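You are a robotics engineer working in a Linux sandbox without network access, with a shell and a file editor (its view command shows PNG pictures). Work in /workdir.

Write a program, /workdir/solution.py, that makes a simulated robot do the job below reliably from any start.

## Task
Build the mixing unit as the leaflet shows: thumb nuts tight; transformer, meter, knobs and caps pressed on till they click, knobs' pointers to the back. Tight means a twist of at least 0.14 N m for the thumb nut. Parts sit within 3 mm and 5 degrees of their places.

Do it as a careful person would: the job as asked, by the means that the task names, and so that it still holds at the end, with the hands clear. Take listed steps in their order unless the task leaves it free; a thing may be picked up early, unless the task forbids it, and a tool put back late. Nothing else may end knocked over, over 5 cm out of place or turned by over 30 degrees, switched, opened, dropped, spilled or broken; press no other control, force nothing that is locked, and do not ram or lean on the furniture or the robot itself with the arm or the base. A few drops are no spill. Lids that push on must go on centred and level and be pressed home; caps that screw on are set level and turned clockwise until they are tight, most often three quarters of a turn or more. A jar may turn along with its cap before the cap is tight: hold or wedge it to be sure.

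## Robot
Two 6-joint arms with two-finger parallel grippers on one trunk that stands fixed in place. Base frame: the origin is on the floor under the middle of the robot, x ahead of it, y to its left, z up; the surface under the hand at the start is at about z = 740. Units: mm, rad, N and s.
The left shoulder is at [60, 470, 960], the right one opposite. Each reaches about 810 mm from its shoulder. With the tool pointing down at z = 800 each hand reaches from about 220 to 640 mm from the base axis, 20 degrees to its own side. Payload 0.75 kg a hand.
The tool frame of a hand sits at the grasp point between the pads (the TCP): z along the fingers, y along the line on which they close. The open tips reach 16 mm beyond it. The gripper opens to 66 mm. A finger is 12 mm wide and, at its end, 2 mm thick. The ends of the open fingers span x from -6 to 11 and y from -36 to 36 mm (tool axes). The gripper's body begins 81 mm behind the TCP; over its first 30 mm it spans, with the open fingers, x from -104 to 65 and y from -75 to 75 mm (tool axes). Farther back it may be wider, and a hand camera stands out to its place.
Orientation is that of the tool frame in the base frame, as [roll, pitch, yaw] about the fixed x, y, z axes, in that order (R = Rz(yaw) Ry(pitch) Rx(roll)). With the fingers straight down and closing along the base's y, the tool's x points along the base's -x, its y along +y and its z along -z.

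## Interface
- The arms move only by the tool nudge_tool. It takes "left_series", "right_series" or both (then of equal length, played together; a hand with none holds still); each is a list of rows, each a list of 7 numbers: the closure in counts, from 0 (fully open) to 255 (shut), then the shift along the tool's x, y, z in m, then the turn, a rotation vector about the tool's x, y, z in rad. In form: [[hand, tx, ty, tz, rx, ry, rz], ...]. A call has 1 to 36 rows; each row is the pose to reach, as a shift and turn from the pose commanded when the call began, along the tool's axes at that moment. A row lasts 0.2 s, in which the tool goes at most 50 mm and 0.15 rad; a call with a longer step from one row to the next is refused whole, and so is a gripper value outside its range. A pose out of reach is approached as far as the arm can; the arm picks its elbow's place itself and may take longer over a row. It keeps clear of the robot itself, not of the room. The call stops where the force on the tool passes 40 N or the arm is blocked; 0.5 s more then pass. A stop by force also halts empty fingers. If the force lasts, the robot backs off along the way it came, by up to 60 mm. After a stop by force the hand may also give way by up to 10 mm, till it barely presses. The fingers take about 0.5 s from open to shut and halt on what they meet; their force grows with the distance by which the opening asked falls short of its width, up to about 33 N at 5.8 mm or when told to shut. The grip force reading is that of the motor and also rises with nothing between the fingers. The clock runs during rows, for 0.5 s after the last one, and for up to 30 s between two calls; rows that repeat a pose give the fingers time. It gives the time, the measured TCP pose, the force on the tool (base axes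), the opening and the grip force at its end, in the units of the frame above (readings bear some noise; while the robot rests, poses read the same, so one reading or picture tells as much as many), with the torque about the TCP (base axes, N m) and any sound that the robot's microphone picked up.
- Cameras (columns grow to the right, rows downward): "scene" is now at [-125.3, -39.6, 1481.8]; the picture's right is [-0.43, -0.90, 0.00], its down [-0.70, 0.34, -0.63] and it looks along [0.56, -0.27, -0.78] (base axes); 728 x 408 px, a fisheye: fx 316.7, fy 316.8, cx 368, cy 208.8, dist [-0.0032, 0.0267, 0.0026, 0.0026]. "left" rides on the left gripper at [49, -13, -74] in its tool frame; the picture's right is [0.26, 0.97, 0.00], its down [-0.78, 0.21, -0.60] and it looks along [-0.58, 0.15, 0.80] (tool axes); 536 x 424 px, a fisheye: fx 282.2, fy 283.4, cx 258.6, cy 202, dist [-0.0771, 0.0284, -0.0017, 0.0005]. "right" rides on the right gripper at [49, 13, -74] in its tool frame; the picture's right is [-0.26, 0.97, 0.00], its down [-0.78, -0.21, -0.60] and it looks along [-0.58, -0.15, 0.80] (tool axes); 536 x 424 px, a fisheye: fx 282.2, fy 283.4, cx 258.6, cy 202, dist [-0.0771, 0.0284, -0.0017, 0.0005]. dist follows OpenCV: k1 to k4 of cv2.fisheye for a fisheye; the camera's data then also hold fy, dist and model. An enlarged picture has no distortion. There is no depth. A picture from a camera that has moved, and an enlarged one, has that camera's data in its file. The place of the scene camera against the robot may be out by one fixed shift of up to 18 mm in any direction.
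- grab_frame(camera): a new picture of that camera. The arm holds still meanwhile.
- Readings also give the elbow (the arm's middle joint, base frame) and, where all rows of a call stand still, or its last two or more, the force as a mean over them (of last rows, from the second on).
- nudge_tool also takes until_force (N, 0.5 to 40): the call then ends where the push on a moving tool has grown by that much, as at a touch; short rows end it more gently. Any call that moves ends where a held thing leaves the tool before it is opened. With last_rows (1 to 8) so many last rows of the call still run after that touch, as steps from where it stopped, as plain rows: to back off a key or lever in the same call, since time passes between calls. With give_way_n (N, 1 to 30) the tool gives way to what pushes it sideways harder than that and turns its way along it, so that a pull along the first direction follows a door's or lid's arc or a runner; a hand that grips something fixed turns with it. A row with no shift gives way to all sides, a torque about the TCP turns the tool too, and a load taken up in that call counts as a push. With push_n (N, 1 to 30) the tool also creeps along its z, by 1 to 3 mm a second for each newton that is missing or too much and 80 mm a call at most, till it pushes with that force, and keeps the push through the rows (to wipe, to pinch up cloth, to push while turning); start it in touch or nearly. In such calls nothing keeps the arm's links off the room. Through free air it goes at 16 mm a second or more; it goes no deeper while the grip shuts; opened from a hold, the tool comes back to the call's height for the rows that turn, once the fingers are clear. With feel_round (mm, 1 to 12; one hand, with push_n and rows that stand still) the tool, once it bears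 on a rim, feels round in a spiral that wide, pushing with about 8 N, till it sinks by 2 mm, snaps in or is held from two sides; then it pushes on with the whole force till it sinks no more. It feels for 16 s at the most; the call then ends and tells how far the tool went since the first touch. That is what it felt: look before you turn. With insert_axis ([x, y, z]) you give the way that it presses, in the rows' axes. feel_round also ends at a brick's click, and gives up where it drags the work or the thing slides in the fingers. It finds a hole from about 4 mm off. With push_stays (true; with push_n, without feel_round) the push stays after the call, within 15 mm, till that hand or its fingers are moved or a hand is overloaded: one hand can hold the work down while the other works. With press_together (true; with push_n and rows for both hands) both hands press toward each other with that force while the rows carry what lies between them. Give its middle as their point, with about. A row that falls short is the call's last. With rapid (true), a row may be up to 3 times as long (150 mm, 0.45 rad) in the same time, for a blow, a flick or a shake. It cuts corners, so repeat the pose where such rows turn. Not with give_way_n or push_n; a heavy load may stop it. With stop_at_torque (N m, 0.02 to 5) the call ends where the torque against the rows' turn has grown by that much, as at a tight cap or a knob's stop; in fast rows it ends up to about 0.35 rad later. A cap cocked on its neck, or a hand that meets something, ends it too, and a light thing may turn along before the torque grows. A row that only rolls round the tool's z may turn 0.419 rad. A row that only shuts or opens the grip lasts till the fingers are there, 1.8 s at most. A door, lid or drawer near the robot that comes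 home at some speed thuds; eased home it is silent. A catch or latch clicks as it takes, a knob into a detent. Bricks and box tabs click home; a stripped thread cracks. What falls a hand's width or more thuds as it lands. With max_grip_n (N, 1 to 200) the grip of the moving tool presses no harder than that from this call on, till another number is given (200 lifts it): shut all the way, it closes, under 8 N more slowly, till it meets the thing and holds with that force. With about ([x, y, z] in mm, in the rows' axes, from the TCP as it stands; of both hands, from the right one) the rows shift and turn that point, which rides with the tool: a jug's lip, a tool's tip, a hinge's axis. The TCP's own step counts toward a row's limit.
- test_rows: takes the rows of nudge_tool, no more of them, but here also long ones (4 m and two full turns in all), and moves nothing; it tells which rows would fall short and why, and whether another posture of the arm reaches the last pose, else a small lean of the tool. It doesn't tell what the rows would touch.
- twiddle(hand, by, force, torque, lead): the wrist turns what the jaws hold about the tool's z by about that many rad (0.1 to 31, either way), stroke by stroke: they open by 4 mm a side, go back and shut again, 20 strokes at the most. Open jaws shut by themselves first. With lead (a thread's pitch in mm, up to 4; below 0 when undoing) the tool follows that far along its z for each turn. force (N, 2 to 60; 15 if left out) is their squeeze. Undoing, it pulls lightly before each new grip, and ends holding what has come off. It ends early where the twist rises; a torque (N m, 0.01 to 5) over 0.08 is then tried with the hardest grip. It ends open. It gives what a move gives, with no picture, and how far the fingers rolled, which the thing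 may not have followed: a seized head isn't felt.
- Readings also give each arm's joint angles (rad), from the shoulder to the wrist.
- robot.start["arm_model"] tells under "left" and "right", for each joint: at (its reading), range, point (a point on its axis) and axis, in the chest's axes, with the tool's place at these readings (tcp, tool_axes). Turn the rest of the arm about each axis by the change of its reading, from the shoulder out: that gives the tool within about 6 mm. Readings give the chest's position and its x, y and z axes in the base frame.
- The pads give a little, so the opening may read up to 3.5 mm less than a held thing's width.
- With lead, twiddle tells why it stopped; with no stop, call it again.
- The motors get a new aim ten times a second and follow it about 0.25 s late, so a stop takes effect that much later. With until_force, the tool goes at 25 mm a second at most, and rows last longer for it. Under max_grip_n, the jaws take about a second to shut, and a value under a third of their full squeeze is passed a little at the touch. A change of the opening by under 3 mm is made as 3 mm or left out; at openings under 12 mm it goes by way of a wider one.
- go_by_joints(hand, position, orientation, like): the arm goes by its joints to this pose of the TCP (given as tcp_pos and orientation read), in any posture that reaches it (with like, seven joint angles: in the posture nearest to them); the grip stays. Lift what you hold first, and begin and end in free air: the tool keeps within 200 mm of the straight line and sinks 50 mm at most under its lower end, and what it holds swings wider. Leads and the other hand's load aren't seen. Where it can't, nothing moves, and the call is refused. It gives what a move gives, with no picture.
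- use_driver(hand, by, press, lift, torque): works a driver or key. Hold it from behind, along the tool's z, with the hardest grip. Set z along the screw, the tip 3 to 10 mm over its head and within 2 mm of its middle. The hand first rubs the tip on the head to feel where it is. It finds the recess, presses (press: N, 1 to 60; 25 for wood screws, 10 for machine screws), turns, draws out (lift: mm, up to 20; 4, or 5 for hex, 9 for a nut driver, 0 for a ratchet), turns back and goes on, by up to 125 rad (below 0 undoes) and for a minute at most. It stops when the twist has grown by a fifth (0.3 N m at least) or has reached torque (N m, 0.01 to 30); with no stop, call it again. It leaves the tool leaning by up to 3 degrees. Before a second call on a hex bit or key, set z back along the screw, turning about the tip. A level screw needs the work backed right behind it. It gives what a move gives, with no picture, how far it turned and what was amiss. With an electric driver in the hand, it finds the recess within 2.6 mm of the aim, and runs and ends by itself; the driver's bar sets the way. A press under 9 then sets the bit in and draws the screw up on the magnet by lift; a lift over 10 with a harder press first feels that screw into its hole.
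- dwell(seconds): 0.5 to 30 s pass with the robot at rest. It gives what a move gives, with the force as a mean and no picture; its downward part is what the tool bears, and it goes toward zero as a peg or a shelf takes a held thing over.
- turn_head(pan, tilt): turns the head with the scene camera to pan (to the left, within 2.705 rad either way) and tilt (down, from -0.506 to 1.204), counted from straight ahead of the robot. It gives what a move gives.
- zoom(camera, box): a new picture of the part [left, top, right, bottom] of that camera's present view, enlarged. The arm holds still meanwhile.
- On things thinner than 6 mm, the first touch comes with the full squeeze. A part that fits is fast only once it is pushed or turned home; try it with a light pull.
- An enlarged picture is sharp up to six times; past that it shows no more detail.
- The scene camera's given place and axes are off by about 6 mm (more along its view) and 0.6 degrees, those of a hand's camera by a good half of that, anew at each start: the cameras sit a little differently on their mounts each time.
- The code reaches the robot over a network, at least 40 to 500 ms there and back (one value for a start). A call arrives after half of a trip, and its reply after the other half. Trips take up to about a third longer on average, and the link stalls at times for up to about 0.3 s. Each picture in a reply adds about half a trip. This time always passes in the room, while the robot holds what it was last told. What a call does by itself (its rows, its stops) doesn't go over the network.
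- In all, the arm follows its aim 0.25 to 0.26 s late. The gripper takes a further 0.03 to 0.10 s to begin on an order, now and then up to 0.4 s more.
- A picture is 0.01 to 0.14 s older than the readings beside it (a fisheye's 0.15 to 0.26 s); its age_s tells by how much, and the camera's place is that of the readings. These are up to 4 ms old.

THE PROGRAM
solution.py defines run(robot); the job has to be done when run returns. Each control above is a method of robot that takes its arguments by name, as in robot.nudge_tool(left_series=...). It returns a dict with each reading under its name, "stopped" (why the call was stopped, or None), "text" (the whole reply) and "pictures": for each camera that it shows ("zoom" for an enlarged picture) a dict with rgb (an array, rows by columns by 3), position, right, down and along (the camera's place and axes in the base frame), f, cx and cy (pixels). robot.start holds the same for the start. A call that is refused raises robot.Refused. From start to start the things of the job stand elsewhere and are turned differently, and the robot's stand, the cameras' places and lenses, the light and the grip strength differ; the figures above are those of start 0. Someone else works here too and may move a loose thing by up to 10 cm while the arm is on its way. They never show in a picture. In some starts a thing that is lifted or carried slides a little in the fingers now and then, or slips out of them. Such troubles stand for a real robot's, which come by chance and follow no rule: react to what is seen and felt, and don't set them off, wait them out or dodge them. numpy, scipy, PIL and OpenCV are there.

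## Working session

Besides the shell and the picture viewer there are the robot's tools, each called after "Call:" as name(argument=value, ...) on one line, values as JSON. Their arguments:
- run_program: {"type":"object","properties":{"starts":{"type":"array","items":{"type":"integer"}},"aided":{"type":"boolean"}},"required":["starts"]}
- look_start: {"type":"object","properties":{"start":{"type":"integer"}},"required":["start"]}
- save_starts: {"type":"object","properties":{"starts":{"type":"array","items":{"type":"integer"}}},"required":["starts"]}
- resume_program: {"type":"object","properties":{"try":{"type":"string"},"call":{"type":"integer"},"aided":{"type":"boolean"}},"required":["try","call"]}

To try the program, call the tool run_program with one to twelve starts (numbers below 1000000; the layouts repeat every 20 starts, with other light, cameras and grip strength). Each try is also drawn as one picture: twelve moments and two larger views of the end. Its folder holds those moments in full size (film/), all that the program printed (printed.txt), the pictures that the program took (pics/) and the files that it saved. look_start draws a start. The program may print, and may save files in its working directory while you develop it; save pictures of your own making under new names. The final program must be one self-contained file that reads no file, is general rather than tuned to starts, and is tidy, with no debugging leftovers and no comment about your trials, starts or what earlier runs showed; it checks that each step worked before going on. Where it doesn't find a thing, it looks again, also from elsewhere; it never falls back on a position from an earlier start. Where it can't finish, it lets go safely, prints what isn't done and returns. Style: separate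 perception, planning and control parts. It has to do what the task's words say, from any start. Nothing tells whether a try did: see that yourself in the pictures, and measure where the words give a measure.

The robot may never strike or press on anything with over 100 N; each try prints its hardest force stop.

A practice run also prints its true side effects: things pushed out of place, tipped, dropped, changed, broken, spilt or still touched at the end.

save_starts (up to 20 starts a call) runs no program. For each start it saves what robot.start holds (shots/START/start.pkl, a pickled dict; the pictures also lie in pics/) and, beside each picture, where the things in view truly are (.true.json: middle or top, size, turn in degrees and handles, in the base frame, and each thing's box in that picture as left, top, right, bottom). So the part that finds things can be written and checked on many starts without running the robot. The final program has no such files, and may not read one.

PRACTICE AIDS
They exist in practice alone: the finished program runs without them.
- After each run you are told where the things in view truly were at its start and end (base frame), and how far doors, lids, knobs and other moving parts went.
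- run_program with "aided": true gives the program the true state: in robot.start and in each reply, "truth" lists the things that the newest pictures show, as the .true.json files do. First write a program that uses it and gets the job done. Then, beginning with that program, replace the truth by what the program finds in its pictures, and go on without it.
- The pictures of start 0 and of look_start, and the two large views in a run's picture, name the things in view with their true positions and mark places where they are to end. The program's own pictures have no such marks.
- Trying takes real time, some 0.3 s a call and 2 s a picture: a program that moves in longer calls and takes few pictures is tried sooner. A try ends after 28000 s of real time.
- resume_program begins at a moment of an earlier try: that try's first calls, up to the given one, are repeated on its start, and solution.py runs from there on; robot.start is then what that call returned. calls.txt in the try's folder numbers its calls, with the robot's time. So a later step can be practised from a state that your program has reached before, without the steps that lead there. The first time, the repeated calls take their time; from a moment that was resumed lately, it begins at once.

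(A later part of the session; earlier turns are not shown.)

```bash
cd /workdir; cat src/m_bench.py src/p_job.py
```

```text
# =====================================================================================
# The bench: the robot's hands and head, and what is known about the things on the table
# =====================================================================================


class Trouble(Exception):
    """A step did not go as planned; it may be tried again."""


class Bench:
    def __init__(self, robot):
        self.robot = robot
        self.head = Camera(robot, "scene")
        self.left, self.right = Hand(self, "left"), Hand(self, "right")
        self.hands = (self.left, self.right)
        self.mat = None
        self.case = Fixture("case", copy.deepcopy(CASE), (179.4, 259.2), CASE_RIM, 0.0, 0.72)
        self.board = Fixture("board", BOARD, (150, 210), BOARD_THICKNESS, 1.0, 0.62)
        self.panel = Fixture("panel", PANEL, (180, 260), PANEL_THICKNESS, 3.5, 0.78)
        self.fixtures = [self.case, self.board, self.panel]
        self.parts = []
        self.open_seats = BOARD_SEATS + NUT_SEATS + KNOB_SEATS + CAP_SEATS
        self.doubts, self.blanks = [], []
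        self.lost_at = None

    @property
    def kinds(self):
        """The kinds of the parts that are still loose."""
        return [kind for kind in KINDS if any(seat.kind is kind for seat in self.open_seats)]

    def lacks(self, seat):
        """Whether fewer parts are known for a seat and its likes than are needed."""
        return sum(map(seat.takes, self.parts)) < sum(other.name == seat.name for other in self.open_seats)

    @property
    def decks(self):
        """What forms the top of the unit, if anything does yet."""
        return [Deck(self.case.T @ pose(p=EZ * level), fixture.size, patches)
                for fixture, level, patches in ((self.panel, ON_PANEL, PANEL_PATCHES), (self.board, ON_BOARD, []))
                if fixture not in self.fixtures][:1]

    def things(self, *without):
        """The shapes and poses of all that lies on the table."""
        return [(thing.shape, thing.T) for thing in self.fixtures + self.parts
                if thing not in without and not self.is_held(thing)]

    def is_held(self, thing):
        return any(thing is hand.held for hand in self.hands)

    def obstacles(self, *without):
        return [(ROOM, self.mat), (STAND, np.eye(4))] + self.things(*without)

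    def survey(self):
        for hand in (self.right, self.left):
            hand.draw_back()
        self.note_parts(self.map_table())

    def head_picture(self):
        wide = self.head.wide()
        wide.blockers = arm_blockers(self.left.arm) + arm_blockers(self.right.arm)
        return wide

    def head_tiles(self, wide):
        """Enlarged pictures of the whole mat."""
        tiles = [self.head.enlarged(wide, apply(self.mat, (-20, y, 0)), 400) for y in (-350, -100, 150, 400)]
        for tile in tiles:
            tile.blockers = list(wide.blockers)
        return tiles

    def level_head(self, pictures, resting):
        """Corrects the head's camera so that flat things of these sizes and poses lie level; gives their new poses."""
        change = levelling(resting, pictures[0].camera[:3, 3])
        self.head.correct(change, pictures)
        return [laid_flat(change @ T) for _, T in resting]

    def map_table(self):
        """Finds the mat and the three large things on it, and levels the head's camera by them."""
        for head in (None, (-0.3, 0.9), (-0.6, 0.8), (0.1, 0.8)):
            if head:
                self.robot.turn_head(pan=head[0], tilt=head[1])
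            wide = self.head_picture()
            mat = find_mat(wide)
            self.mat, = self.level_head([wide], [(MAT_SIZE, mat.T)])
            tiles = self.head_tiles(wide)
            fits = [find_fixture(fixture, wide, tiles, self.mat, LOOSE) for fixture in self.fixtures]
            log('map', round(mat.score, 2), [fit and round(fit.score, 2) for fit in fits])
            if mat.score > 0.5 and all(fit and fit.score > 0.62 for fit in fits):
                for sigma in (NEARLY_FLAT, FLAT):
                    places = self.level_head([wide, *tiles], [(f.size, fit.T) for f, fit in zip(self.fixtures, fits)])
                    fits = [fit_edges(fixture.shape, T, nearest_first(tiles, T[:3, 3]), sigma, (6, 4, 3))
                            for fixture, T in zip(self.fixtures, places)]
                for fixture, fit in zip(self.fixtures, fits):
                    fixture.T = fit.T
                self.mat = fit_edges(MAT, laid_flat(find_mat(wide).T), tiles, FLAT, (12, 8, 5, 3)).T
                return tiles
        raise Trouble("the mat, the case, the board or the panel is not to be seen")

    def note_parts(self, pictures):
        """Adds the small parts in these pictures that are not yet known, and the spots that it can't make out."""
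        fixtures = self.things(*self.parts)
        for picture in pictures:
            picture.blockers += [(shape, T, 1.0) for shape, T in fixtures]
        table, doubts = Ground(self.mat), []
        for picture in pictures:
            for point in table.spots_in(picture):
                if (nearest_first(pictures, point)[0] is picture and distance_to(fixtures, point[None] - EZ * 6) > 6
                        and distance_to(self.things(), point[None]) > 4):
                    part = recognise(picture, point, table, self.kinds)
                    if part and part.score > 0.65 and distance_to(self.things(), part.centre[None]) > 4:
                        self.parts.append(part)
                    elif table.room(point) > 12:
                        doubts.append(point)
            for deck in self.decks:
                doubts += [point for point in deck.spots_in(picture) if all(norm(point - p.centre) > 14 for p in self.parts)]
        for point in doubts:
            if all(norm(point - other) > 12 for other in self.doubts + self.blanks):
                self.doubts.append(point)
        log('parts', [(p.name, p.centre.round().tolist(), round(p.tilt / DEG)) for p in self.parts], 'doubts', np.round(self.doubts).tolist())

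    def view_for(self, point, *how):
        """The hand that is best placed to look at a point, and its pose for that."""
        for hand in sorted(self.hands, key=lambda hand: norm(point - hand.arm.shoulder) + 120 * hand.parked):
            T = plan_view(hand.arm, hand.camera.mount, point, self.obstacles(), self.things(*self.parts), *how)
            if T is not None:
                return hand, T
        return None, None

    def view(self, point, expected, side=None):
        """The part near a point as it looks from close by, or None."""
        hand, T = self.view_for(point, side, 138.0, (32 if side is None else 45) * DEG)
        if not hand:
            return None
        hand.travel(T)
        if hand.arm.opening < 45:
            hand.arm.open_to(50)
        picture = hand.close_up(point, 85)
        picture.blockers = picture.blockers + [(shape, T, -0.3) for shape, T in self.things(*self.parts)]
        part, ground, kinds = None, Ground(self.mat), self.kinds
        for deck in self.decks:
            if deck.room(point) > 0:
                ground, kinds = deck, list(dict.fromkeys(
                    seat.kind for seat in self.open_seats if seat.kind is expected or self.lacks(seat)))
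        for aside in (0 * EX, None, 14 * EX, -14 * EX, 14 * EY, -14 * EY):
            seed = point + aside if aside is not None else part.centre if part else None
            other = recognise(picture, seed, ground, kinds, expected) if seed is not None else None
            if other and distance_to([(self.case.shape, self.case.T)], other.centre[None]) < -2:
                other = None
            part = max(filter(None, (part, other)), key=lambda p: p.merit, default=None)
            if part and part.is_sure and (aside is None or (part.score > 0.8 and norm(part.centre - seed) < 6)):
                break
        log('    view', hand.name, part and (part.name, round(part.score, 2), round(part.merit), part.centre.round(1), round(part.tilt / DEG), round(part.end_margin), round(part.spin_margin)))
        snap(picture, [(part.shape, part.T)] if part else [], 'view')
        return part if part and part.is_sure else None

    def inspect(self, point, expected=None):
        """Puts what a close look shows at a place instead of what was known of it."""
        part = self.view(point, expected)
        for side in (part.T[:3, 2], -part.T[:3, 2]) if part and abs(part.T[2, 2]) < 0.6 else ():
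            if part.top_margin < 15:
                other = self.view(part.centre, part.kind, side)
                part = other if other and other.top_margin > part.top_margin else part
        places = [point, part.centre] if part else [point]
        self.parts = [p for p in self.parts if all(norm((p.centre - place)[:2]) > 11 for place in places)]
        self.doubts = [d for d in self.doubts if all(norm((d - place)[:2]) > 14 for place in places)]
        if part:
            part.inspected = True
            self.parts.append(part)
        else:
            self.blanks.append(point)
        return part

    def scan(self, point):
        hand, T = self.view_for(point, None, 240.0, 20 * DEG, (36, 0, 16))
        if hand:
            hand.travel(T)
            self.note_parts([hand.close_up(point, 240)])

    def look_from_head(self):
        """Finds the large things anew, and any parts that are not yet known."""
        for hand in self.hands:
            if not isinstance(hand.held, Fixture):
                hand.park()
        wide = self.head_picture()
        tiles = self.head_tiles(wide)
        for fixture in self.fixtures:
            if not self.is_held(fixture):
                fit = refind_fixture(fixture, wide, tiles, self.mat)
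                log('   refound', fixture.name, round(fit.score, 2), difference(fit.T, fixture.T) * SC)
                if fit.score > 0.6:
                    fixture.T, fixture.askew = laid_flat(fit.T), False
                if fixture.home is not None and fit.score < 0.75:
                    picture = self.head.enlarged(wide, self.case.T[:3, 3], 560)
                    other = find_askew(fixture, wide, picture, self.case.T)
                    log('   askew', fixture.name, round(other.score, 2), difference(other.T, self.case.T) * SC)
                    snap(picture, [(fixture.shape, other.T)], 'askew')
                    if other.score > max(fit.score + 0.08, 0.55):
                        fixture.T, fixture.askew = other.T, True
        self.note_parts(tiles)

    def clear_hands(self):
        for hand in self.hands:
            hand.park()

    def recover(self):
        """After a trouble: the hands back off, the table is looked over, and what they hold is put down."""
        for hand in self.hands:
            hand.back_off()
        self.look_from_head()
        for hand in self.hands:
            if hand.held:
                hand.put_aside()

    def looks(self):
        """Ever more thorough looks for parts, with a pause after each: round where one was lost, or from the corners in."""
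        places = apply(self.mat, grid([-115, 55], np.arange(-420, 440, 170), [0]))
        if self.lost_at is None:
            places = sorted(places, key=lambda place: -norm(place - apply(self.mat, (150, 30, 0))))
        else:
            places = [self.lost_at, *sorted(places, key=lambda place: norm(place - self.lost_at))]
            self.blanks = [blank for blank in self.blanks if norm(blank - self.lost_at) > 110]
        for place in [*places[:2], None, *places[2:]]:
            yield self.look_from_head() if place is None else self.scan(place)
            self.doubts.sort(key=lambda doubt: norm(doubt - places[0]))
            while self.doubts and place is not places[0]:
                yield self.inspect(self.doubts.pop(0))
        self.blanks = []
        for part in list(self.parts):
            yield self.inspect(part.centre)

    def search(self, seat):
        """Looks about till the parts for a seat and its likes are known."""
        for _ in chain([None], self.looks()):
            if not self.lacks(seat):
                break
        self.lost_at = None

    def find(self, seat):
        """A part for a seat, freshly seen from close by."""
        for _ in range(4):
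            self.search(seat)
            known = min(filter(seat.takes, self.parts), key=lambda p: norm(p.centre - self.right.arm.shoulder), default=None)
            if known is None:
                break
            part = known if known.inspected else self.inspect(known.centre, known.kind)
            if part and seat.takes(part):
                return part
            self.lost_at = known.centre
        raise Trouble(f"no {seat.name} is to be seen")

    def inspect_neighbours(self, part):
        """Has a close look at what lies in the way of the fingers round a part; gives whether there was any such."""
        neighbours = [p for p in self.parts if not p.inspected and p is not part and norm(p.centre - part.centre) < 60]
        for neighbour in neighbours:
            self.inspect(neighbour.centre, neighbour.kind)
        return bool(neighbours)
# =====================================================================================
# The job, step by step
# =====================================================================================

BOARD_PLACE, PANEL_PLACE = pose(p=(0, 0, BOARD_LEVEL)), pose(p=(0, 0, PANEL_LEVEL))
UPRIGHT_REACH = 573.0
FARTHEST_FORWARD, FARTHEST_RIGHT = 70.0, 70.0
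TRIES = 6


class Job:
    def __init__(self, bench):
        self.bench, self.case, self.hand = bench, bench.case, bench.right
        self.troubled = False
        self.slid = np.zeros(3)
        self.mounted = {}
        self.clicked = set()

    def steps(self):
        """What is to be done, in the leaflet's order."""
        def fitting(step, seats):
            return [(seat.name, partial(step, seat)) for seat in seats]

        return ([(f"calibration of the {hand.name} hand", hand.calibrate) for hand in self.bench.hands]
                + [("board", self.seat_board)] + fitting(self.press_on, BOARD_SEATS)
                + [("panel", self.seat_panel)] + fitting(self.screw_on, NUT_SEATS)
                + fitting(self.press_on, KNOB_SEATS + CAP_SEATS) + [("return of the unit to its place", self.push_case_back)])

    def attempt(self, step):
        """Tries a step a few times; gives whether it got done."""
        for _ in range(TRIES):
            try:
                if self.troubled:
                    self.bench.recover()
                    self.troubled = False
                step()
                return True
            except (Trouble, self.bench.robot.Refused, np.linalg.LinAlgError) as trouble:
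                print(f"Trouble: {trouble}.")
                log('TROUBLE', trouble)
                self.troubled = True
        return False

    def carry_out(self):
        """Takes the steps till one fails, and then the hands clear; gives the names of those that are not done."""
        steps = self.steps()
        while steps and self.attempt(steps[0][1]):
            steps.pop(0)
        self.attempt(self.bench.clear_hands)
        return [name for name, _ in steps]

    def stud_reach(self, T):
        """How far the right arm has to reach for the farthest stud of the case."""
        return np.linalg.norm((apply(T, np.c_[STUDS, np.zeros(4)]) - self.hand.arm.shoulder)[:, :2], axis=1).max()

    def slide_case(self, goal, way):
        """Has either hand slide the case along one of its axes."""
        case, start, around = self.case, self.case.T, self.bench.obstacles()
        for hand in self.bench.hands[::-1]:
            for P in shoving_poses(case, way):
                if (can_reach_in(hand.arm, start @ P, FULL_OPENING, around)
                        and can_reach_in(hand.arm, goal @ P, FULL_OPENING, around[:2])):
                    hand.shove(case, goal, way, P)
                    self.slid += (inv(start) @ case.T)[:3, 3]
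                    return
        raise Trouble("the case is out of reach")

    def draw_case_near(self, way=-EX, limit=FARTHEST_FORWARD):
        """Slides the case till the upright right hand reaches all of its studs, but not off the mat."""
        mat = self.bench.mat
        for _ in range(3):
            square = pose(mat[:3, :3], self.case.T[:3, 3])
            for needed in range(0, 200, 2):
                goal = square @ pose(p=way * needed)
                place = (inv(mat) @ goal)[:3, 3]
                if way @ place > limit or (place[0] < 22 and self.stud_reach(goal) < UPRIGHT_REACH):
                    break
            log('case needs', needed, way)
            if needed < 14:
                return
            self.slide_case(goal, way)

    def push_case_back(self):
        for axis in (EY, EX):
            if -axis @ self.slid > 15:
                self.slide_case(self.case.T @ pose(p=-axis * self.slid), axis)
        if self.slid.min() < -30:
            raise Trouble("the unit did not slide back")

    def plan_move(self, hand, fixture, grips, start, goal):
        around = self.bench.obstacles(fixture)
        return next(carries(hand.arm, start, grips, seat_goals(goal, 2 * np.pi),
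                            around + [(fixture.shape, start)], around + [(fixture.shape, goal)]), None)

    def bring_near(self, fixture, grips, plan_from, cost):
        """Has the board or the panel set down where the right hand takes it at less than this cost, if that can be done."""
        bench, options = self.bench, []
        for shift in grid(np.arange(-75, 46, 15), np.arange(-165, 106, 15), [0]):
            T = shifted(fixture.T, bench.mat[:3, :3] @ shift)
            on_mat = Ground(bench.mat).beyond_edges(T[:3, 3]).max() < -45
            if on_mat and distance_to(bench.obstacles(fixture)[:1] + bench.things(fixture), footprint(fixture, T) + EZ * 5) > 8:
                plan = plan_from(T)
                options += [(plan.cost + norm(shift) / 200, T)] if plan and plan.cost < cost else []
        moves = []
        for later, T in sorted(options, key=lambda option: option[0]):
            plans = filter(None, (self.plan_move(hand, fixture, grips(False), fixture.T, T) for hand in bench.hands))
            moves += [(later + 0.5 * plan.cost, plan) for plan in plans]
            if len(moves) > 8:
                break
        if moves:
            plan = min(moves, key=lambda move: move[0])[1]
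            log('near', plan.hand, plan.goal[:2, 3] - fixture.T[:2, 3], plan.grip.G[:3, 3], angle_between(plan.grip.G[:3, 2], -EZ) / DEG)
            self.move(fixture, plan)

    def move(self, thing, plan):
        hand = getattr(self.bench, plan.hand)
        hand.take(thing, plan.grip)
        hand.put_down(plan.goal)

    def lower_into_case(self, fixture, grips, place, entry, clearance, aside):
        """Seats the board or the panel, which meets its pegs or studs entry mm over its place."""
        def plan_from(T):
            return self.plan_move(hand, fixture, grips(True), T, self.case.T @ place)

        hand = self.hand
        self.draw_case_near()
        plan = plan_from(fixture.T)
        if not fixture.askew and (not plan or plan.cost > 1.7):
            self.bring_near(fixture, grips, plan_from, plan.cost - 0.3 if plan else np.inf)
            plan = plan_from(fixture.T)
        if not plan:
            raise Trouble(f"the {fixture.name} is out of reach")
        log('grip', plan.cost, angle_between(plan.grip.G[:3, 2], -EZ) / DEG)
        hand.take(fixture, plan.grip)
        hand.carry_to(shifted(plan.goal, aside))
        hand.sight(self.case, hand.check_hold()[0])
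        hand.enter_fixture(place, entry, clearance, aside)
        hand.let_go()
        self.bench.fixtures.remove(fixture)
        self.case.shape.add(fixture.shape, place[:3, 3])
        self.case.shape.drop_covered_edges()

    def seat_board(self):
        self.lower_into_case(self.bench.board, board_grips, BOARD_PLACE, PEG_TOP - BOARD_LEVEL, 4.5, EZ * 18)

    def seat_panel(self):
        self.lower_into_case(self.bench.panel, panel_grips, PANEL_PLACE, STUD_TOP - PANEL_LEVEL + 0.7, 9.5, np.array([15, 90, 18]))

    def plan_fit(self, part, seat, leans):
        if part.tilt > STEEP:
            return None
        goals = seat_goals(self.case.T @ seat.place, part.kind.period)
        grips = part_grips(part, leans)
        return next(carries(self.hand.arm, part.T, grips, goals, self.bench.obstacles(), self.bench.obstacles(part)), None)

    def relays(self, part, T):
        """The ways for either hand to take a part that lies at T and leave it on a free spot, the best first."""
        bench, moved = self.bench, Part(part.kind, part.colour, T)
        spots = free_spots(self.hand.arm, bench.mat, bench.things(part), moved.centre)
        around = bench.obstacles(part)
        for grips in (usual_grips, slanting_grips):
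            yield from heapq.merge(*(carries(hand.arm, T, grips(moved), resting_goals(part.kind, spots),
                                             around + [(part.shape, T)], around)
                                     for hand in bench.hands), key=lambda plan: plan.cost)

    def cost_to_stand(self, part, T):
        """What it costs to set a part upright from a pose. Less counts where there are several ways."""
        costs = [plan.cost for plan in islice(self.relays(part, T), 40) if stands(plan.goal)]
        return costs[0] + 3 / len(costs) ** 0.5 if costs else 20.0

    def plan_relay(self, part):
        """A move that leaves a part upright, or else the one after which it is best set upright."""
        plans = []
        for plan in islice(self.relays(part, part.T), 400):
            if stands(plan.goal):
                return plan
            if len(plans) < 14 and all(gap(plan.goal, other.goal)[1] > 0.6 or gap(plan.goal, other.goal)[0] > 50 for other in plans):
                plans.append(plan)
        if not plans:
            raise Trouble(f"the {part.name} is out of reach")
        return min(plans, key=lambda plan: plan.cost + self.cost_to_stand(part, plan.goal) + np.random.uniform(0, 0.3))

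    def make_ready(self, seat):
        """Has a part laid anew till the right hand can take it for its seat; gives the part and the plan for that."""
        for moves in range(7):
            part = self.bench.find(seat)
            plan = self.plan_fit(part, seat, UPRIGHT_LEANS[:None if moves else 3])
            if plan:
                return part, plan
            if self.bench.inspect_neighbours(part):
                continue
            plan = self.plan_relay(part)
            log('relay', part.name, plan.hand, round(plan.cost, 2), [round(angle_between((T @ plan.grip.G)[:3, 2], -EZ) / DEG) for T in (part.T, plan.goal)], plan.goal[:3, 3], plan.goal[2, 2])
            self.move(part, plan)
        raise Trouble(f"the {seat.name} does not come to stand within reach")

    def set_on(self, seat):
        """Fetches a part for a seat that has none yet, and sets it on."""
        hand = self.hand
        if seat in self.mounted:
            self.mounted[seat].T = self.case.T @ seat.place
            return
        part, plan = self.make_ready(seat)
        log('fit', part.name, round(plan.cost, 2), round(angle_between(plan.grip.G[:3, 2], -EZ) / DEG))
        hand.take(part, plan.grip)
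        clicks = hand.arm.clicks
        hand.enter_part(seat, inv(self.case.T) @ plan.goal)
        self.mounted[seat] = part
        if hand.arm.clicks > clicks:
            self.clicked.add(seat)
        hand.let_go()

    def look_at_seat(self, seat, expected=np.inf):
        """The pose of the part on a seat against its place. That it stands higher than expected has to show from all sides.

        One that has not clicked and can't be seen there is lost.
        """
        bench, hand, part = self.bench, self.hand, self.mounted[seat]
        middle = apply(self.case.T @ seat.place, part.kind.middle)
        views = (plan_view(hand.arm, hand.camera.mount, middle, bench.obstacles(), [], side) for side in (-EX, EY, -EY))
        here, offsets = hand.arm.tool, []
        for T in chain([here] * (norm(here[:3, 3] - middle) < 90), (T for T in views if T is not None)):
            if T is not here:
                hand.travel(T)
                hand.arm.open_to(50)
            offset = hand.look_at_mounted(part, seat)
            offsets += [] if offset is None else [offset]
            if offsets and offsets[-1][2, 3] < expected:
                break
        if offsets or seat in self.clicked:
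            return min(offsets, key=lambda offset: offset[2, 3], default=np.eye(4))
        bench.parts.remove(self.mounted.pop(seat))
        bench.lost_at = middle
        raise Trouble(f"the {part.name} has not stayed on its seat")

    def correct_pointer(self, seat, offset):
        """Turns a knob that sits on its shaft with this offset, if its pointer is not well to the back."""
        hand, knob = self.hand, self.mounted[seat]
        for _ in range(2):
            plan = abs(rotvec(offset)[2]) > 3 * DEG and self.plan_fit(knob, seat, UPRIGHT_LEANS)
            if plan:
                hand.grasp(knob, plan.grip)
                try:
                    hand.turn_pointer(hand.sight(self.case) @ seat.place)
                finally:
                    hand.let_go()
                offset = self.look_at_seat(seat)
        if abs(rotvec(offset)[2]) > 5 * DEG:
            raise Trouble(f"the {seat.name} does not point to the back")

    def join(self, seat):
        part = self.mounted[seat]
        self.bench.parts.remove(part)
        self.bench.open_seats.remove(seat)
        self.case.shape.add(part.shape, seat.place[:3, 3])

    def press_on(self, seat):
        self.draw_case_near()
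        self.set_on(seat)
        if seat not in self.clicked and self.hand.press_top(self.mounted[seat], self.look_at_seat(seat)[2, 3]):
            self.clicked.add(seat)
        limit = min(seat.entry - 1, 2.5) if seat in self.clicked else 0.6
        offset = self.look_at_seat(seat, limit)
        if offset[2, 3] > limit:
            self.clicked.discard(seat)
            raise Trouble(f"the {seat.name} has not gone home")
        if seat in KNOB_SEATS:
            self.correct_pointer(seat, offset)
        self.join(seat)

    def screw_on(self, seat):
        self.draw_case_near()
        self.draw_case_near(-EY, FARTHEST_RIGHT)
        free = 0.0 if seat in self.mounted else NUT_FREE_RUN
        self.set_on(seat)
        self.look_at_seat(seat)
        self.hand.screw_down(self.mounted[seat], free)
        if self.look_at_seat(seat, 2.5)[2, 3] > 2.5:
            raise Trouble("the thumb nut has seized before it is down")
        self.join(seat)


def run(robot):
    bench = Bench(robot)
    try:
        bench.survey()
    except Trouble as trouble:
        print(f"Nothing is done: {trouble}.")
        return
    left = Counter(Job(bench).carry_out())
    if left:
        print("Not done:", ", ".join(f"{name} ({count} times)" if count > 1 else name for name, count in left.items()))
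    else:
        print("The mixing unit is built.")
```

```bash
cd /workdir; cat src/l_grips.py; cat dev/lib.py; cat dev/tail.py
```

```text
# =====================================================================================
# Planning: how to hold a thing, where to put it down, and from where to look at it
# =====================================================================================

HOVER, FINGER_GAP = 38.0, 9.0
UPRIGHT_LEANS = np.array([0, 12, -12, 24, -24, 34]) * DEG
TURNING_LEANS = np.outer([1, -1], [0, 12, 24, 34, 42, 49, 56, 64, 75, 90, 110, 130, 140, 150, 180]).ravel()[1:-1] * DEG
FINE_LEANS = np.arange(-54, 55, 6) * DEG
Plan = namedtuple("Plan", "cost hand grip goal")


class Grip:
    """The pose G of the tool in the frame of the thing that it holds, the pose in which it comes to it, and the width.

    The fingers come so many spare mm wider than that, and sink by so much more before they shut. Its rests are the
    turns in which the thing may be put down, each with a cost: upright, so near to it that it tips up, lying, or on its head.
    """

    spares, sink = (13, 8), 0.0

    def __init__(self, point, yaw, lean, width, cost=0.0, depth=0.0):
        R = tool_axes(yaw, lean, yaw)
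        self.G = self.coming = pose(R, point + R[:, 2] * depth - R @ PAD)
        self.width, self.cost = width, cost
        self.rests = [(rz(yaw) @ ry(tilt * DEG) @ rz(-yaw), cost)
                      for tilt, cost in ((0, 0), (14, 0.2), (-14, 0.2), (90, 4), (-90, 4), (180, 8))]
        self.opening = None

    def slanted(self, turn, cost):
        """The same grip for fingers that come turned by this rotation vector, and square the thing as they close."""
        other = copy.copy(self)
        other.coming, other.cost = turned(self.G, rot(turn), apply(self.G, PAD)), self.cost + cost
        return other

    def variants(self, up):
        """The grip itself and, where its fingers would close aslant, one that comes more level."""
        yield self
        line = self.G[:3, 1]
        if 4 * DEG < abs(np.arcsin(line @ up)) < 30 * DEG:
            yield self.slanted(unit(np.cross(up, line)) * np.clip(np.arcsin(line @ up), -13 * DEG, 13 * DEG), 0.4)


def board_grips(for_seating):
    """Grips on flat bodies nearly level with the board's middle, across which it can't swing."""
    bodies = [((*MASTER_AT, 5.5), 15.7)] if for_seating else [((-14, y, 6.5), 11.7) for y in CHANNELS.values()]
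    for point, width in bodies:
        for lean in np.arange(-32, 37, 4) * DEG:
            for yaw in (0, np.pi):
                yield Grip(point + EZ * 4 * abs(lean), yaw, lean, width)


def panel_grips(for_seating):
    """Grips with the tips down on the plate, on a handle's front leg, which leans flat against the inner finger.

    That finger is turned a little towards the panel's middle, or the panel would swing about the closing line.
    """
    side = -1 if for_seating else 1
    for lean, cost in ((6, 0.0), (13, 0.05), (0, 0.05), (20, 0.15), (-10, 0.4)):
        yaw = side * (6 + 0.1 * lean) * DEG
        grip = Grip(np.array([-32.5, 117 * side, 7.5]), yaw, lean * DEG, 8.0, cost)
        grip.G = grip.coming = turned(grip.G, rot(rz(yaw) @ EX * -side * TAPER), apply(grip.G, PAD))
        grip.spares, grip.sink = (11,), 6.0
        yield grip


def shoving_poses(case, way):
    """Poses of the open fingers 12 mm short of a wall of the case, first those that don't wedge on its rim."""
    half = abs(way[:2]) @ case.size / 2
    pulls = [(half - 3, -11), (half - 3, 0), *((-half, lean) for lean in (-11, 0, 12, 24, 36))]
    pushes = [(-half, lean) for lean in (20, 30, 10, 38, 46)]
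    yaw, options = (0.0, pulls) if way[0] < 0 else (heading(way), pushes)
    for wall, lean in options:
        poses = (Grip(way * (wall - back) + EZ * 32, yaw, lean * DEG, 0.0).G for back in range(12, 50))
        yield from islice((P for P in poses if finger_room(P, FULL_OPENING, [(case.shape, np.eye(4))]) > 11), 1)


def part_grips(part, leans):
    """Grips on the sides of a part, leaning about the line on which the fingers close.

    A knob has twenty flats, and a corner at its pointer. Held by the corners it would turn in the fingers.
    """
    kind = part.kind
    first = 9 * DEG if part.period else heading(part.T[2, :3])
    spins = first + np.arange(0, 360, (9 if part.tilt > STEEP else 18) if kind.is_round else 90) * DEG
    deepest = min(4.0, kind.middle[2] - 5)
    for spin in spins:
        crosswise = kind.period > 0 and abs(np.cos(spin)) < 0.45
        width = kind.size[0 if crosswise else 1]
        for lean in leans:
            for less in (0, 2.2, 4.4):
                point, depth = (kind.middle - EZ * less, deepest) if part.T[2, 2] < -0.8 else (kind.middle, deepest - less)
                yield from Grip(point, spin, lean, width, 0.06 * less ** 2 + 0.25 * crosswise, depth).variants(part.T[2, :3])


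def end_grips(part):
    """Grips on the ends of a part that lies on its side, which serve to get it out of a tight place."""
    kind, up = part.kind, part.T[2, :3]
    if not kind.is_round:
        up = max((EX, -EX, EY, -EY), key=up.dot)
    for axis in (EZ, -EZ) if part.tilt > STEEP else ():
        ahead = unit(np.cross(axis, up))
        lying = pose(np.c_[ahead, axis, np.cross(ahead, axis)], EZ * kind.height / 2)
        for lean, less in grid(UPRIGHT_LEANS, [0, 3, 5.5, 7.5]):
            grip = Grip(np.zeros(3), 0.0, lean, kind.height, 0.5 + 0.03 * less ** 2, 5 - less)
            grip.G = grip.coming = lying @ grip.G
            grip.rests = [(lying[:3, :3].T, 4)]
            yield from grip.variants(part.T[2, :3])


def usual_grips(part):
    return chain(part_grips(part, TURNING_LEANS), end_grips(part))


def slanting_grips(part):
    """Grips whose fingers come aslant and tip the part as they close; they serve where no other fits."""
    for grip in chain(part_grips(part, FINE_LEANS), end_grips(part)):
        for slant in (0, 7, -7, 14, -14) if grip.coming is grip.G else ():
            yield grip.slanted(grip.G[:3, 0] * slant * DEG, abs(slant) / 10)


def as_held(grip, T):
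    """Where a thing that lay at T in the tool's frame lies once the fingers have squared it and drawn it between them."""
    point = apply(grip.G, PAD)
    T = turned(T, turn_onto(T[:3, :3] @ grip.G[:3, 1], EY), apply(T, point))
    return shifted(T, -EY * apply(T, point)[1])


def way_up(T):
    """The direction nearest to straight up in which the open fingers leave what is between them."""
    return unit(EZ - T[2, 1] * T[:3, 1])


def awkwardness(arm, poses):
    """A cost for each pose of the tool: it grows with the lean, the stretch of the arm and the turn of the wrist."""
    wrists = poses[:, :3, 3] - poses[:, :3, 2] * HAND + EZ * HOVER - arm.shoulder
    stretch = np.linalg.norm(wrists, axis=1)
    lean = np.arccos(np.clip(-poses[:, 2, 2], -1, 1))
    turn = wrap(np.arctan2(-poses[:, 0, 1], poses[:, 1, 1]) - np.arctan2(wrists[:, 1], wrists[:, 0]))
    cost = 0.2 * lean + (lean / 0.8) ** 2 + 0.03 * turn ** 2 + (np.maximum(stretch - 550, 0) / 60) ** 2
    return np.where((stretch < WRIST_REACH) & (lean < 1.0), cost, np.inf)


def can_reach_in(arm, T, opening, obstacles):
    """Whether the open hand can come down to a pose."""
    poses = [shifted(T, way_up(T) * height) for height in (0, 12, HOVER)]
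    return (all(joint_room(arm, P) > 0 for P in poses)
            and all(finger_room(P, opening, obstacles, 3) > 2.2 and arm_room(arm, P, obstacles, 11) > 10 for P in poses))


def clear_above(T, opening, obstacles):
    """The pose over a grip at which the fingers are well clear of everything."""
    poses = [shifted(T, way_up(T) * height) for height in np.arange(HOVER, 90, 8)]
    return next((P for P in poses if finger_room(P, opening, obstacles) > 13), poses[-1])


def carries(arm, start, grips, goals, around_start, around_goal):
    """The grips and goals with which the arm can take a thing from its start and leave it, the best first.

    goals gives, for a grip, the poses at which the thing may be left and their costs.
    """
    options = []
    for grip in grips:
        T = start @ grip.coming
        failures = sum(shift < 10 and turn < 0.25 for shift, turn in (gap(T, other) for other in arm.failed_grips))
        taking = grip.cost + awkwardness(arm, T[None])[0] + 2 * failures
        if np.isfinite(taking):
            poses, costs = goals(grip)
            costs = costs + taking + awkwardness(arm, poses @ grip.G)
            options += [(costs[i], grip, poses[i]) for i in np.argsort(costs)[:60] if np.isfinite(costs[i])]
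    for cost, grip, goal in sorted(options, key=lambda option: option[0]):
        if grip.opening is None:
            grip.opening = next((grip.width + spare for spare in grip.spares
                                 if can_reach_in(arm, start @ grip.coming, grip.width + spare, around_start)), 0)
        if grip.opening and can_reach_in(arm, goal @ grip.G, grip.width + FINGER_GAP, around_goal):
            yield Plan(cost, arm.name, grip, goal)


def seat_goals(seat, period):
    """A seat in each of the turns that are as good."""
    poses = np.array([seat @ pose(rz(spin)) for spin in np.arange(0, 6.28, period or 20 * DEG)])
    return lambda grip: (poses, np.zeros(len(poses)))


def footprint(fixture, T):
    """Points that cover the underside of the case, the board or the panel."""
    a, b = np.array(fixture.size) / 2
    return apply(T, grid(np.linspace(-a, a, 19), np.linspace(-b, b, 27), [5]))


def free_spots(arm, mat, things, near):
    """Clear places on the mat in easy reach of an arm, with a cost that grows as they are cramped or far from a point."""
    points = apply(mat, grid(np.arange(-145, 150, 10), np.arange(-410, 420, 10), [0]))
    reach = np.linalg.norm((points - arm.shoulder)[:, :2], axis=1)
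    points = points[(reach > 280) & (reach < 572)]
    room = np.min([shape.distance(apply(inv(T), points + EZ * 6)) for shape, T in things], 0)
    costs = np.maximum(55 - room, 0) / 40 + np.linalg.norm(points - near, axis=1) / 250
    spots = []
    for i in np.argsort(costs):
        if len(spots) < 7 and room[i] > 26 and all(norm(points[i] - other) > 35 for other, _ in spots):
            spots.append((points[i], costs[i]))
    return spots


def stands(T):
    return T[2, 2] > 0.9


def resting_goals(kind, spots):
    """A part on free spots, in each of a grip's rests."""
    def goals(grip):
        poses, costs = [], []
        for R, cost in grip.rests:
            T = pose(R, -R @ kind.middle * (1, 1, 0) - EZ * (kind.skin @ R.T)[:, 2].min())
            for spot, cramp in spots:
                poses.append(pose(p=spot) @ YAWS @ T)
                costs.append(np.full(len(YAWS), cost + cramp))
        return np.concatenate(poses), np.concatenate(costs)
    return goals


YAWS = np.array([pose(rz(yaw)) for yaw in np.arange(0, 360, 24) * DEG])


def plan_view(arm, mount, point, obstacles, screens, side=None, distance=138.0, slant=32 * DEG, through=(14, 0, 16)):
    """A free pose from which the hand's camera sees a point at about this slant, from a given side or from any.

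    It looks past the screens as far as that can be done.
    """
    poses = np.array([view_pose(mount, point, distance, tool_axes(yaw, lean * DEG, yaw + aside * DEG), through)
                      for yaw in np.arange(0, 360, 20) * DEG for lean in (0, 12, 24, 36) for aside in (0, 60, -60, 180)])
    to_eye = unit(poses[:, :3, :3] @ mount[:3, 3] + poses[:, :3, 3] - point)
    if side is None:
        off = np.arccos(to_eye[:, 2]) - slant
    else:
        off = np.arccos(np.clip(to_eye @ (unit(side * (1, 1, 0)) * np.sin(slant) + EZ * np.cos(slant)), -1, 1))
    costs = 0.5 * awkwardness(arm, poses) + 6 * off ** 2
    for i in np.flatnonzero(np.isfinite(costs)):
        costs[i] += 0.25 * (13 - distance_to(screens, point + np.outer(np.arange(26, 110, 6), to_eye[i]), 13))
    return next((poses[i] for i in np.argsort(costs)
                 if np.isfinite(costs[i]) and is_free(arm, poses[i], 50, obstacles, 15)), None)
import pickle,sys,os,time,json
sys.path.insert(0,"/workdir/dev")
import glob
for _f in sorted(glob.glob('/workdir/src/*.py')):
    exec(compile(open(_f).read(),_f,'exec'))
np.set_printoptions(precision=2,suppress=True,linewidth=170)
from mont import mont
def camof(p):
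    R=np.c_[p['right'],p['down'],p['along']];u,_,v=np.linalg.svd(R);return pose(u@v,p['position'])
def overlay(p,items,scale=1,box=None):
    im=cv2.resize(np.ascontiguousarray(p.rgb[...,::-1]),None,fx=scale,fy=scale,interpolation=cv2.INTER_CUBIC)
    for k,(shape,T) in enumerate(items):
        o=Outline(shape,T,p,3000)
        for u in (o.pixels+.5)*scale-.5: cv2.circle(im,(int(u[0]*16),int(u[1]*16)),10,[(255,0,255),(0,255,255),(255,255,0)][k%3],-1,cv2.LINE_AA,4)
    return im
def paramfit(build,par,free,obs,iters=6,reach=(6,4,3,3,3,3)):
    """obs: list of [T,[pictures]] ; joint fit of the shape's numbers and the poses"""
    par=dict(par)
    for it in range(iters):
        S=build(par);Ss=[build({**par,k:par[k]+1e-3}) for k in free];n=len(free)
        H=np.eye(n+6*len(obs))*1e-3;b=np.zeros(len(H));sc=[]
        for i,(T,pics) in enumerate(obs):
            for p in pics:
                o=Outline(S,T,p,3000)
                if not len(o.index): continue
                o.find_edges(reach[it]);e,w=o.misfit(T,max(1.6,reach[it]*.7));eye=apply(inv(T),p.camera[:3,3]);sc.append(w.mean())
                Jp=np.stack([((p.project(apply(T,s.edge_points(eye)[o.index]))-o.pixels)*o.normals).sum(1)*1e3 if len(s.rows)==len(S.rows) else 0*e for s in Ss],1)
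                J=np.c_[Jp,o.jacobian(T,T[:3,3])];ix=np.r_[:n,n+6*i:n+6*i+6]
                H[np.ix_(ix,ix)]+=J.T@(J*w[:,None]);b[ix]+=J.T@(w*e)
        H[:n,:n]+=np.eye(n)*.5
        d=np.linalg.solve(H,b)
        for k,v in zip(free,d): par[k]+=v
        for i,ob in enumerate(obs):
            s=d[n+6*i:n+6*i+6];ob[0]=shifted(turned(ob[0],rot(s[3:]),ob[0][:3,3]),s[:3])
    sg=np.sqrt(np.diag(np.linalg.inv(H)))[:n]*.5
    print(' '.join(f'{k}={par[k]:.2f}({s:.2f})' for k,s in zip(free,sg)));print('scores',np.array(sc))
    return par
def unplain(d): return Picture(d,d['camera'])

SC = np.array([1, 1, 1, 1e3, 1e3, 1e3])
def log(*a): print(*a)
def snap(*a): pass
class NoRobot:
    class Refused(Exception): pass
def load(path):
    d={k:v for k,v in globals().items() if isinstance(v,type) or k.isupper()}; d['ROBOT']=NoRobot()
    class U(pickle.Unpickler):
        def persistent_load(s,k): return d[k]
    return U(open('/workdir/runs/'+path,'rb')).load()[1]
def lean(T): return round(angle_between(T[:3,2],-EZ)/DEG)
def shot(hand, run, n):
    """the wide picture of call n (pics numbering) and the zoom after it, in the frame of the work"""
    from PIL import Image
    out=[]
    for k,name in ((n,hand.name),(n+1,'zoom')):
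        f=f'/workdir/runs/{run}/pics/{k:03d}_{name}'
        if not os.path.exists(f+'.json'): continue
        d=json.load(open(f+'.json')); d['rgb']=np.asarray(Image.open(f+'.png').convert('RGB'))
        if not out:
            hand.arm.read=given_pose(d)@inv(hand.camera.given_mount); hand.camera.correction=hand.arm.tool@hand.camera.mount@inv(given_pose(d)); hand.camera.blockers=[(hand_shape(20),hand.arm.tool,1.0)]
        out.append(hand.camera._picture(d))
    return out
class Replay:
    """hands out the pictures of a run in order"""
    Refused=NoRobot.Refused
    def __init__(s,run,first=1):
        from PIL import Image
        s.start=pickle.load(open('/workdir/shots/1/start.pkl','rb')); s.files=[f for f in sorted(glob.glob(f'/workdir/runs/{run}/pics/*.json'),key=lambda f:int(f.split('/')[-1].split('_')[0])) if int(f.split('/')[-1].split('_')[0])>=first and 'true' not in f]
    def next(s,name):
        from PIL import Image
        f=s.files.pop(0); assert f.endswith(name+'.json'),f
        d=json.load(open(f)); d['rgb']=np.asarray(Image.open(f[:-4]+'png').convert('RGB')); return {'pictures':{name:d}}
    def grab_frame(s,camera): return s.next(camera)
    def zoom(s,camera,box): return s.next('zoom')
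_maps={}
def picno(run,call):
    if run not in _maps:
        calls=[int(l.split()[0]) for l in open(f'/workdir/runs/{run}/calls.txt') if l.split()[-1] in ('grab_frame','zoom')]
        pics=sorted({int(f.split('/')[-1].split('_')[0]) for f in glob.glob(f'/workdir/runs/{run}/pics/*.png')}-{0})
        _maps[run]=dict(zip(calls[::-1],pics[::-1]))
    return _maps[run][call]
def close(hand,run,call,opening=45):
    """wide and zoom of the zoom call"""
    out=shot(hand,run,picno(run,call-1))
    for p in out: p.blockers=[(hand_shape(opening),hand.arm.tool,1.0)]
    return out
Arm.failed_grips=[]; Fixture.askew=False; Fixture.home=None
# ---- dev harness ----
import pickle, time, sys, os, io, traceback
np.set_printoptions(precision=2, suppress=True, linewidth=170)
_out = open('out.txt', 'w')
T0 = time.time()
def log(*a):
    import builtins
    builtins.print(f'[{RB.n if RB else 0} {time.time()-T0:.0f}s]', *a, file=_out, flush=True)
RB = None
class Rob:
    def __init__(s, r):
        s.r = r; s.start = r.start; s.Refused = r.Refused; s.n = 0; s.truth = {}; s.note(r.start); s.shots = []
    def note(s, reply):
        s.lasttruth = reply.get('truth') or getattr(s, 'lasttruth', [])
    def __getattr__(s, k):
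        f = getattr(s.r, k)
        def call(**kw):
            r = f(**kw); s.n += 1; s.note(r)
            ex = [l for l in r['text'].split('\n') if not l.startswith(('left', 'right', 'chest', 'head', 't:', 'stops so', 'every row'))]
            if ex and k not in ('grab_frame', 'zoom'): log('   >>', k, ' | '.join(ex)[:400])
            return r
        return call
def wrapped(robot):
    global RB
    RB = Rob(robot); return RB
def truth(name): return [t for t in RB.lasttruth if t['name'] == name]
def dump(name, obj): pickle.dump(obj, open(name, 'wb'))
def plain(p): return dict(rgb=p.rgb, f=p.f[0], fy=p.f[1], cx=p.centre[0], cy=p.centre[1], dist=p.dist, model='fisheye' if p.dist is not None else None, camera=p.camera.copy())
def overlay(p, items, name):
    im = np.ascontiguousarray(p.rgb[..., ::-1]).copy()
    for k, (shape, T) in enumerate(items):
        for u in Outline(shape, T, p, 3000).pixels: cv2.circle(im, (int(u[0]*16), int(u[1]*16)), 9, [(255,0,255),(0,255,255),(255,255,0)][k%3], -1, cv2.LINE_AA, 4)
    cv2.imwrite(name, im)
def _known():
    g = globals(); d = {k: v for k, v in g.items() if isinstance(v, type) and v.__module__ == Shape.__module__ or (k.isupper() and type(v).__name__ in ('Shape', 'Kind'))}
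    d['ROBOT'] = RB; return d
def checkpoint(name, obj):
    ids = {id(v): k for k, v in _known().items()}
    class P(pickle.Pickler):
        def persistent_id(s, o): return ids.get(id(o))
    with open(name + '.ck', 'wb') as f: P(f).dump((RB.n, obj))
    log('CHECKPOINT', name, 'call', RB.n)
def restore(path):
    d = _known()
    class U(pickle.Unpickler):
        def persistent_load(s, k): return d[k]
    RB.n, obj = U(open(path, 'rb')).load(); return obj
SC = np.array([1, 1, 1, 1e3, 1e3, 1e3])
def snap(p, items, tag):
    os.makedirs('ov', exist_ok=True); overlay(p, items, f'ov/{RB.n:04d}_{tag}.jpg')
def resumed(robot, name):
    import glob
    return restore(sorted(glob.glob(f'/workdir/runs/*_start{os.getcwd().split("start")[-1]}/{name}.ck'))[-1])
_restore = restore
def restore(path):
    job = _restore(path)
    seats = BOARD_SEATS + NUT_SEATS + KNOB_SEATS + CAP_SEATS
    same = lambda s: next(o for o in seats if o.name == s.name and np.allclose(o.place, s.place))
    job.bench.open_seats = [same(s) for s in job.bench.open_seats]
    job.mounted = {same(s): p for s, p in job.mounted.items()}
    job.clicked = {same(s) for s in job.clicked}
    return job
def run(robot):
    robot = wrapped(robot)
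    bench = Bench(robot)
    try:
        bench.survey()
    except Trouble as trouble:
        print(f"Nothing is done: {trouble}.")
        return
    carry_out(Job(bench), 0)
def carry_out(job, first):
    steps = job.steps()
    for k in range(first, len(steps)):
        log('STEP', k, steps[k][0])
        if not job.attempt(steps[k][1]):
            print(f"Not done: {steps[k][0]} and the {len(steps) - k - 1} steps after it.")
            break
        checkpoint(f's{k}', job)
    job.leave()
    log('END', k)
Job.leave = lambda self: self.attempt(self.bench.clear_hands)
```

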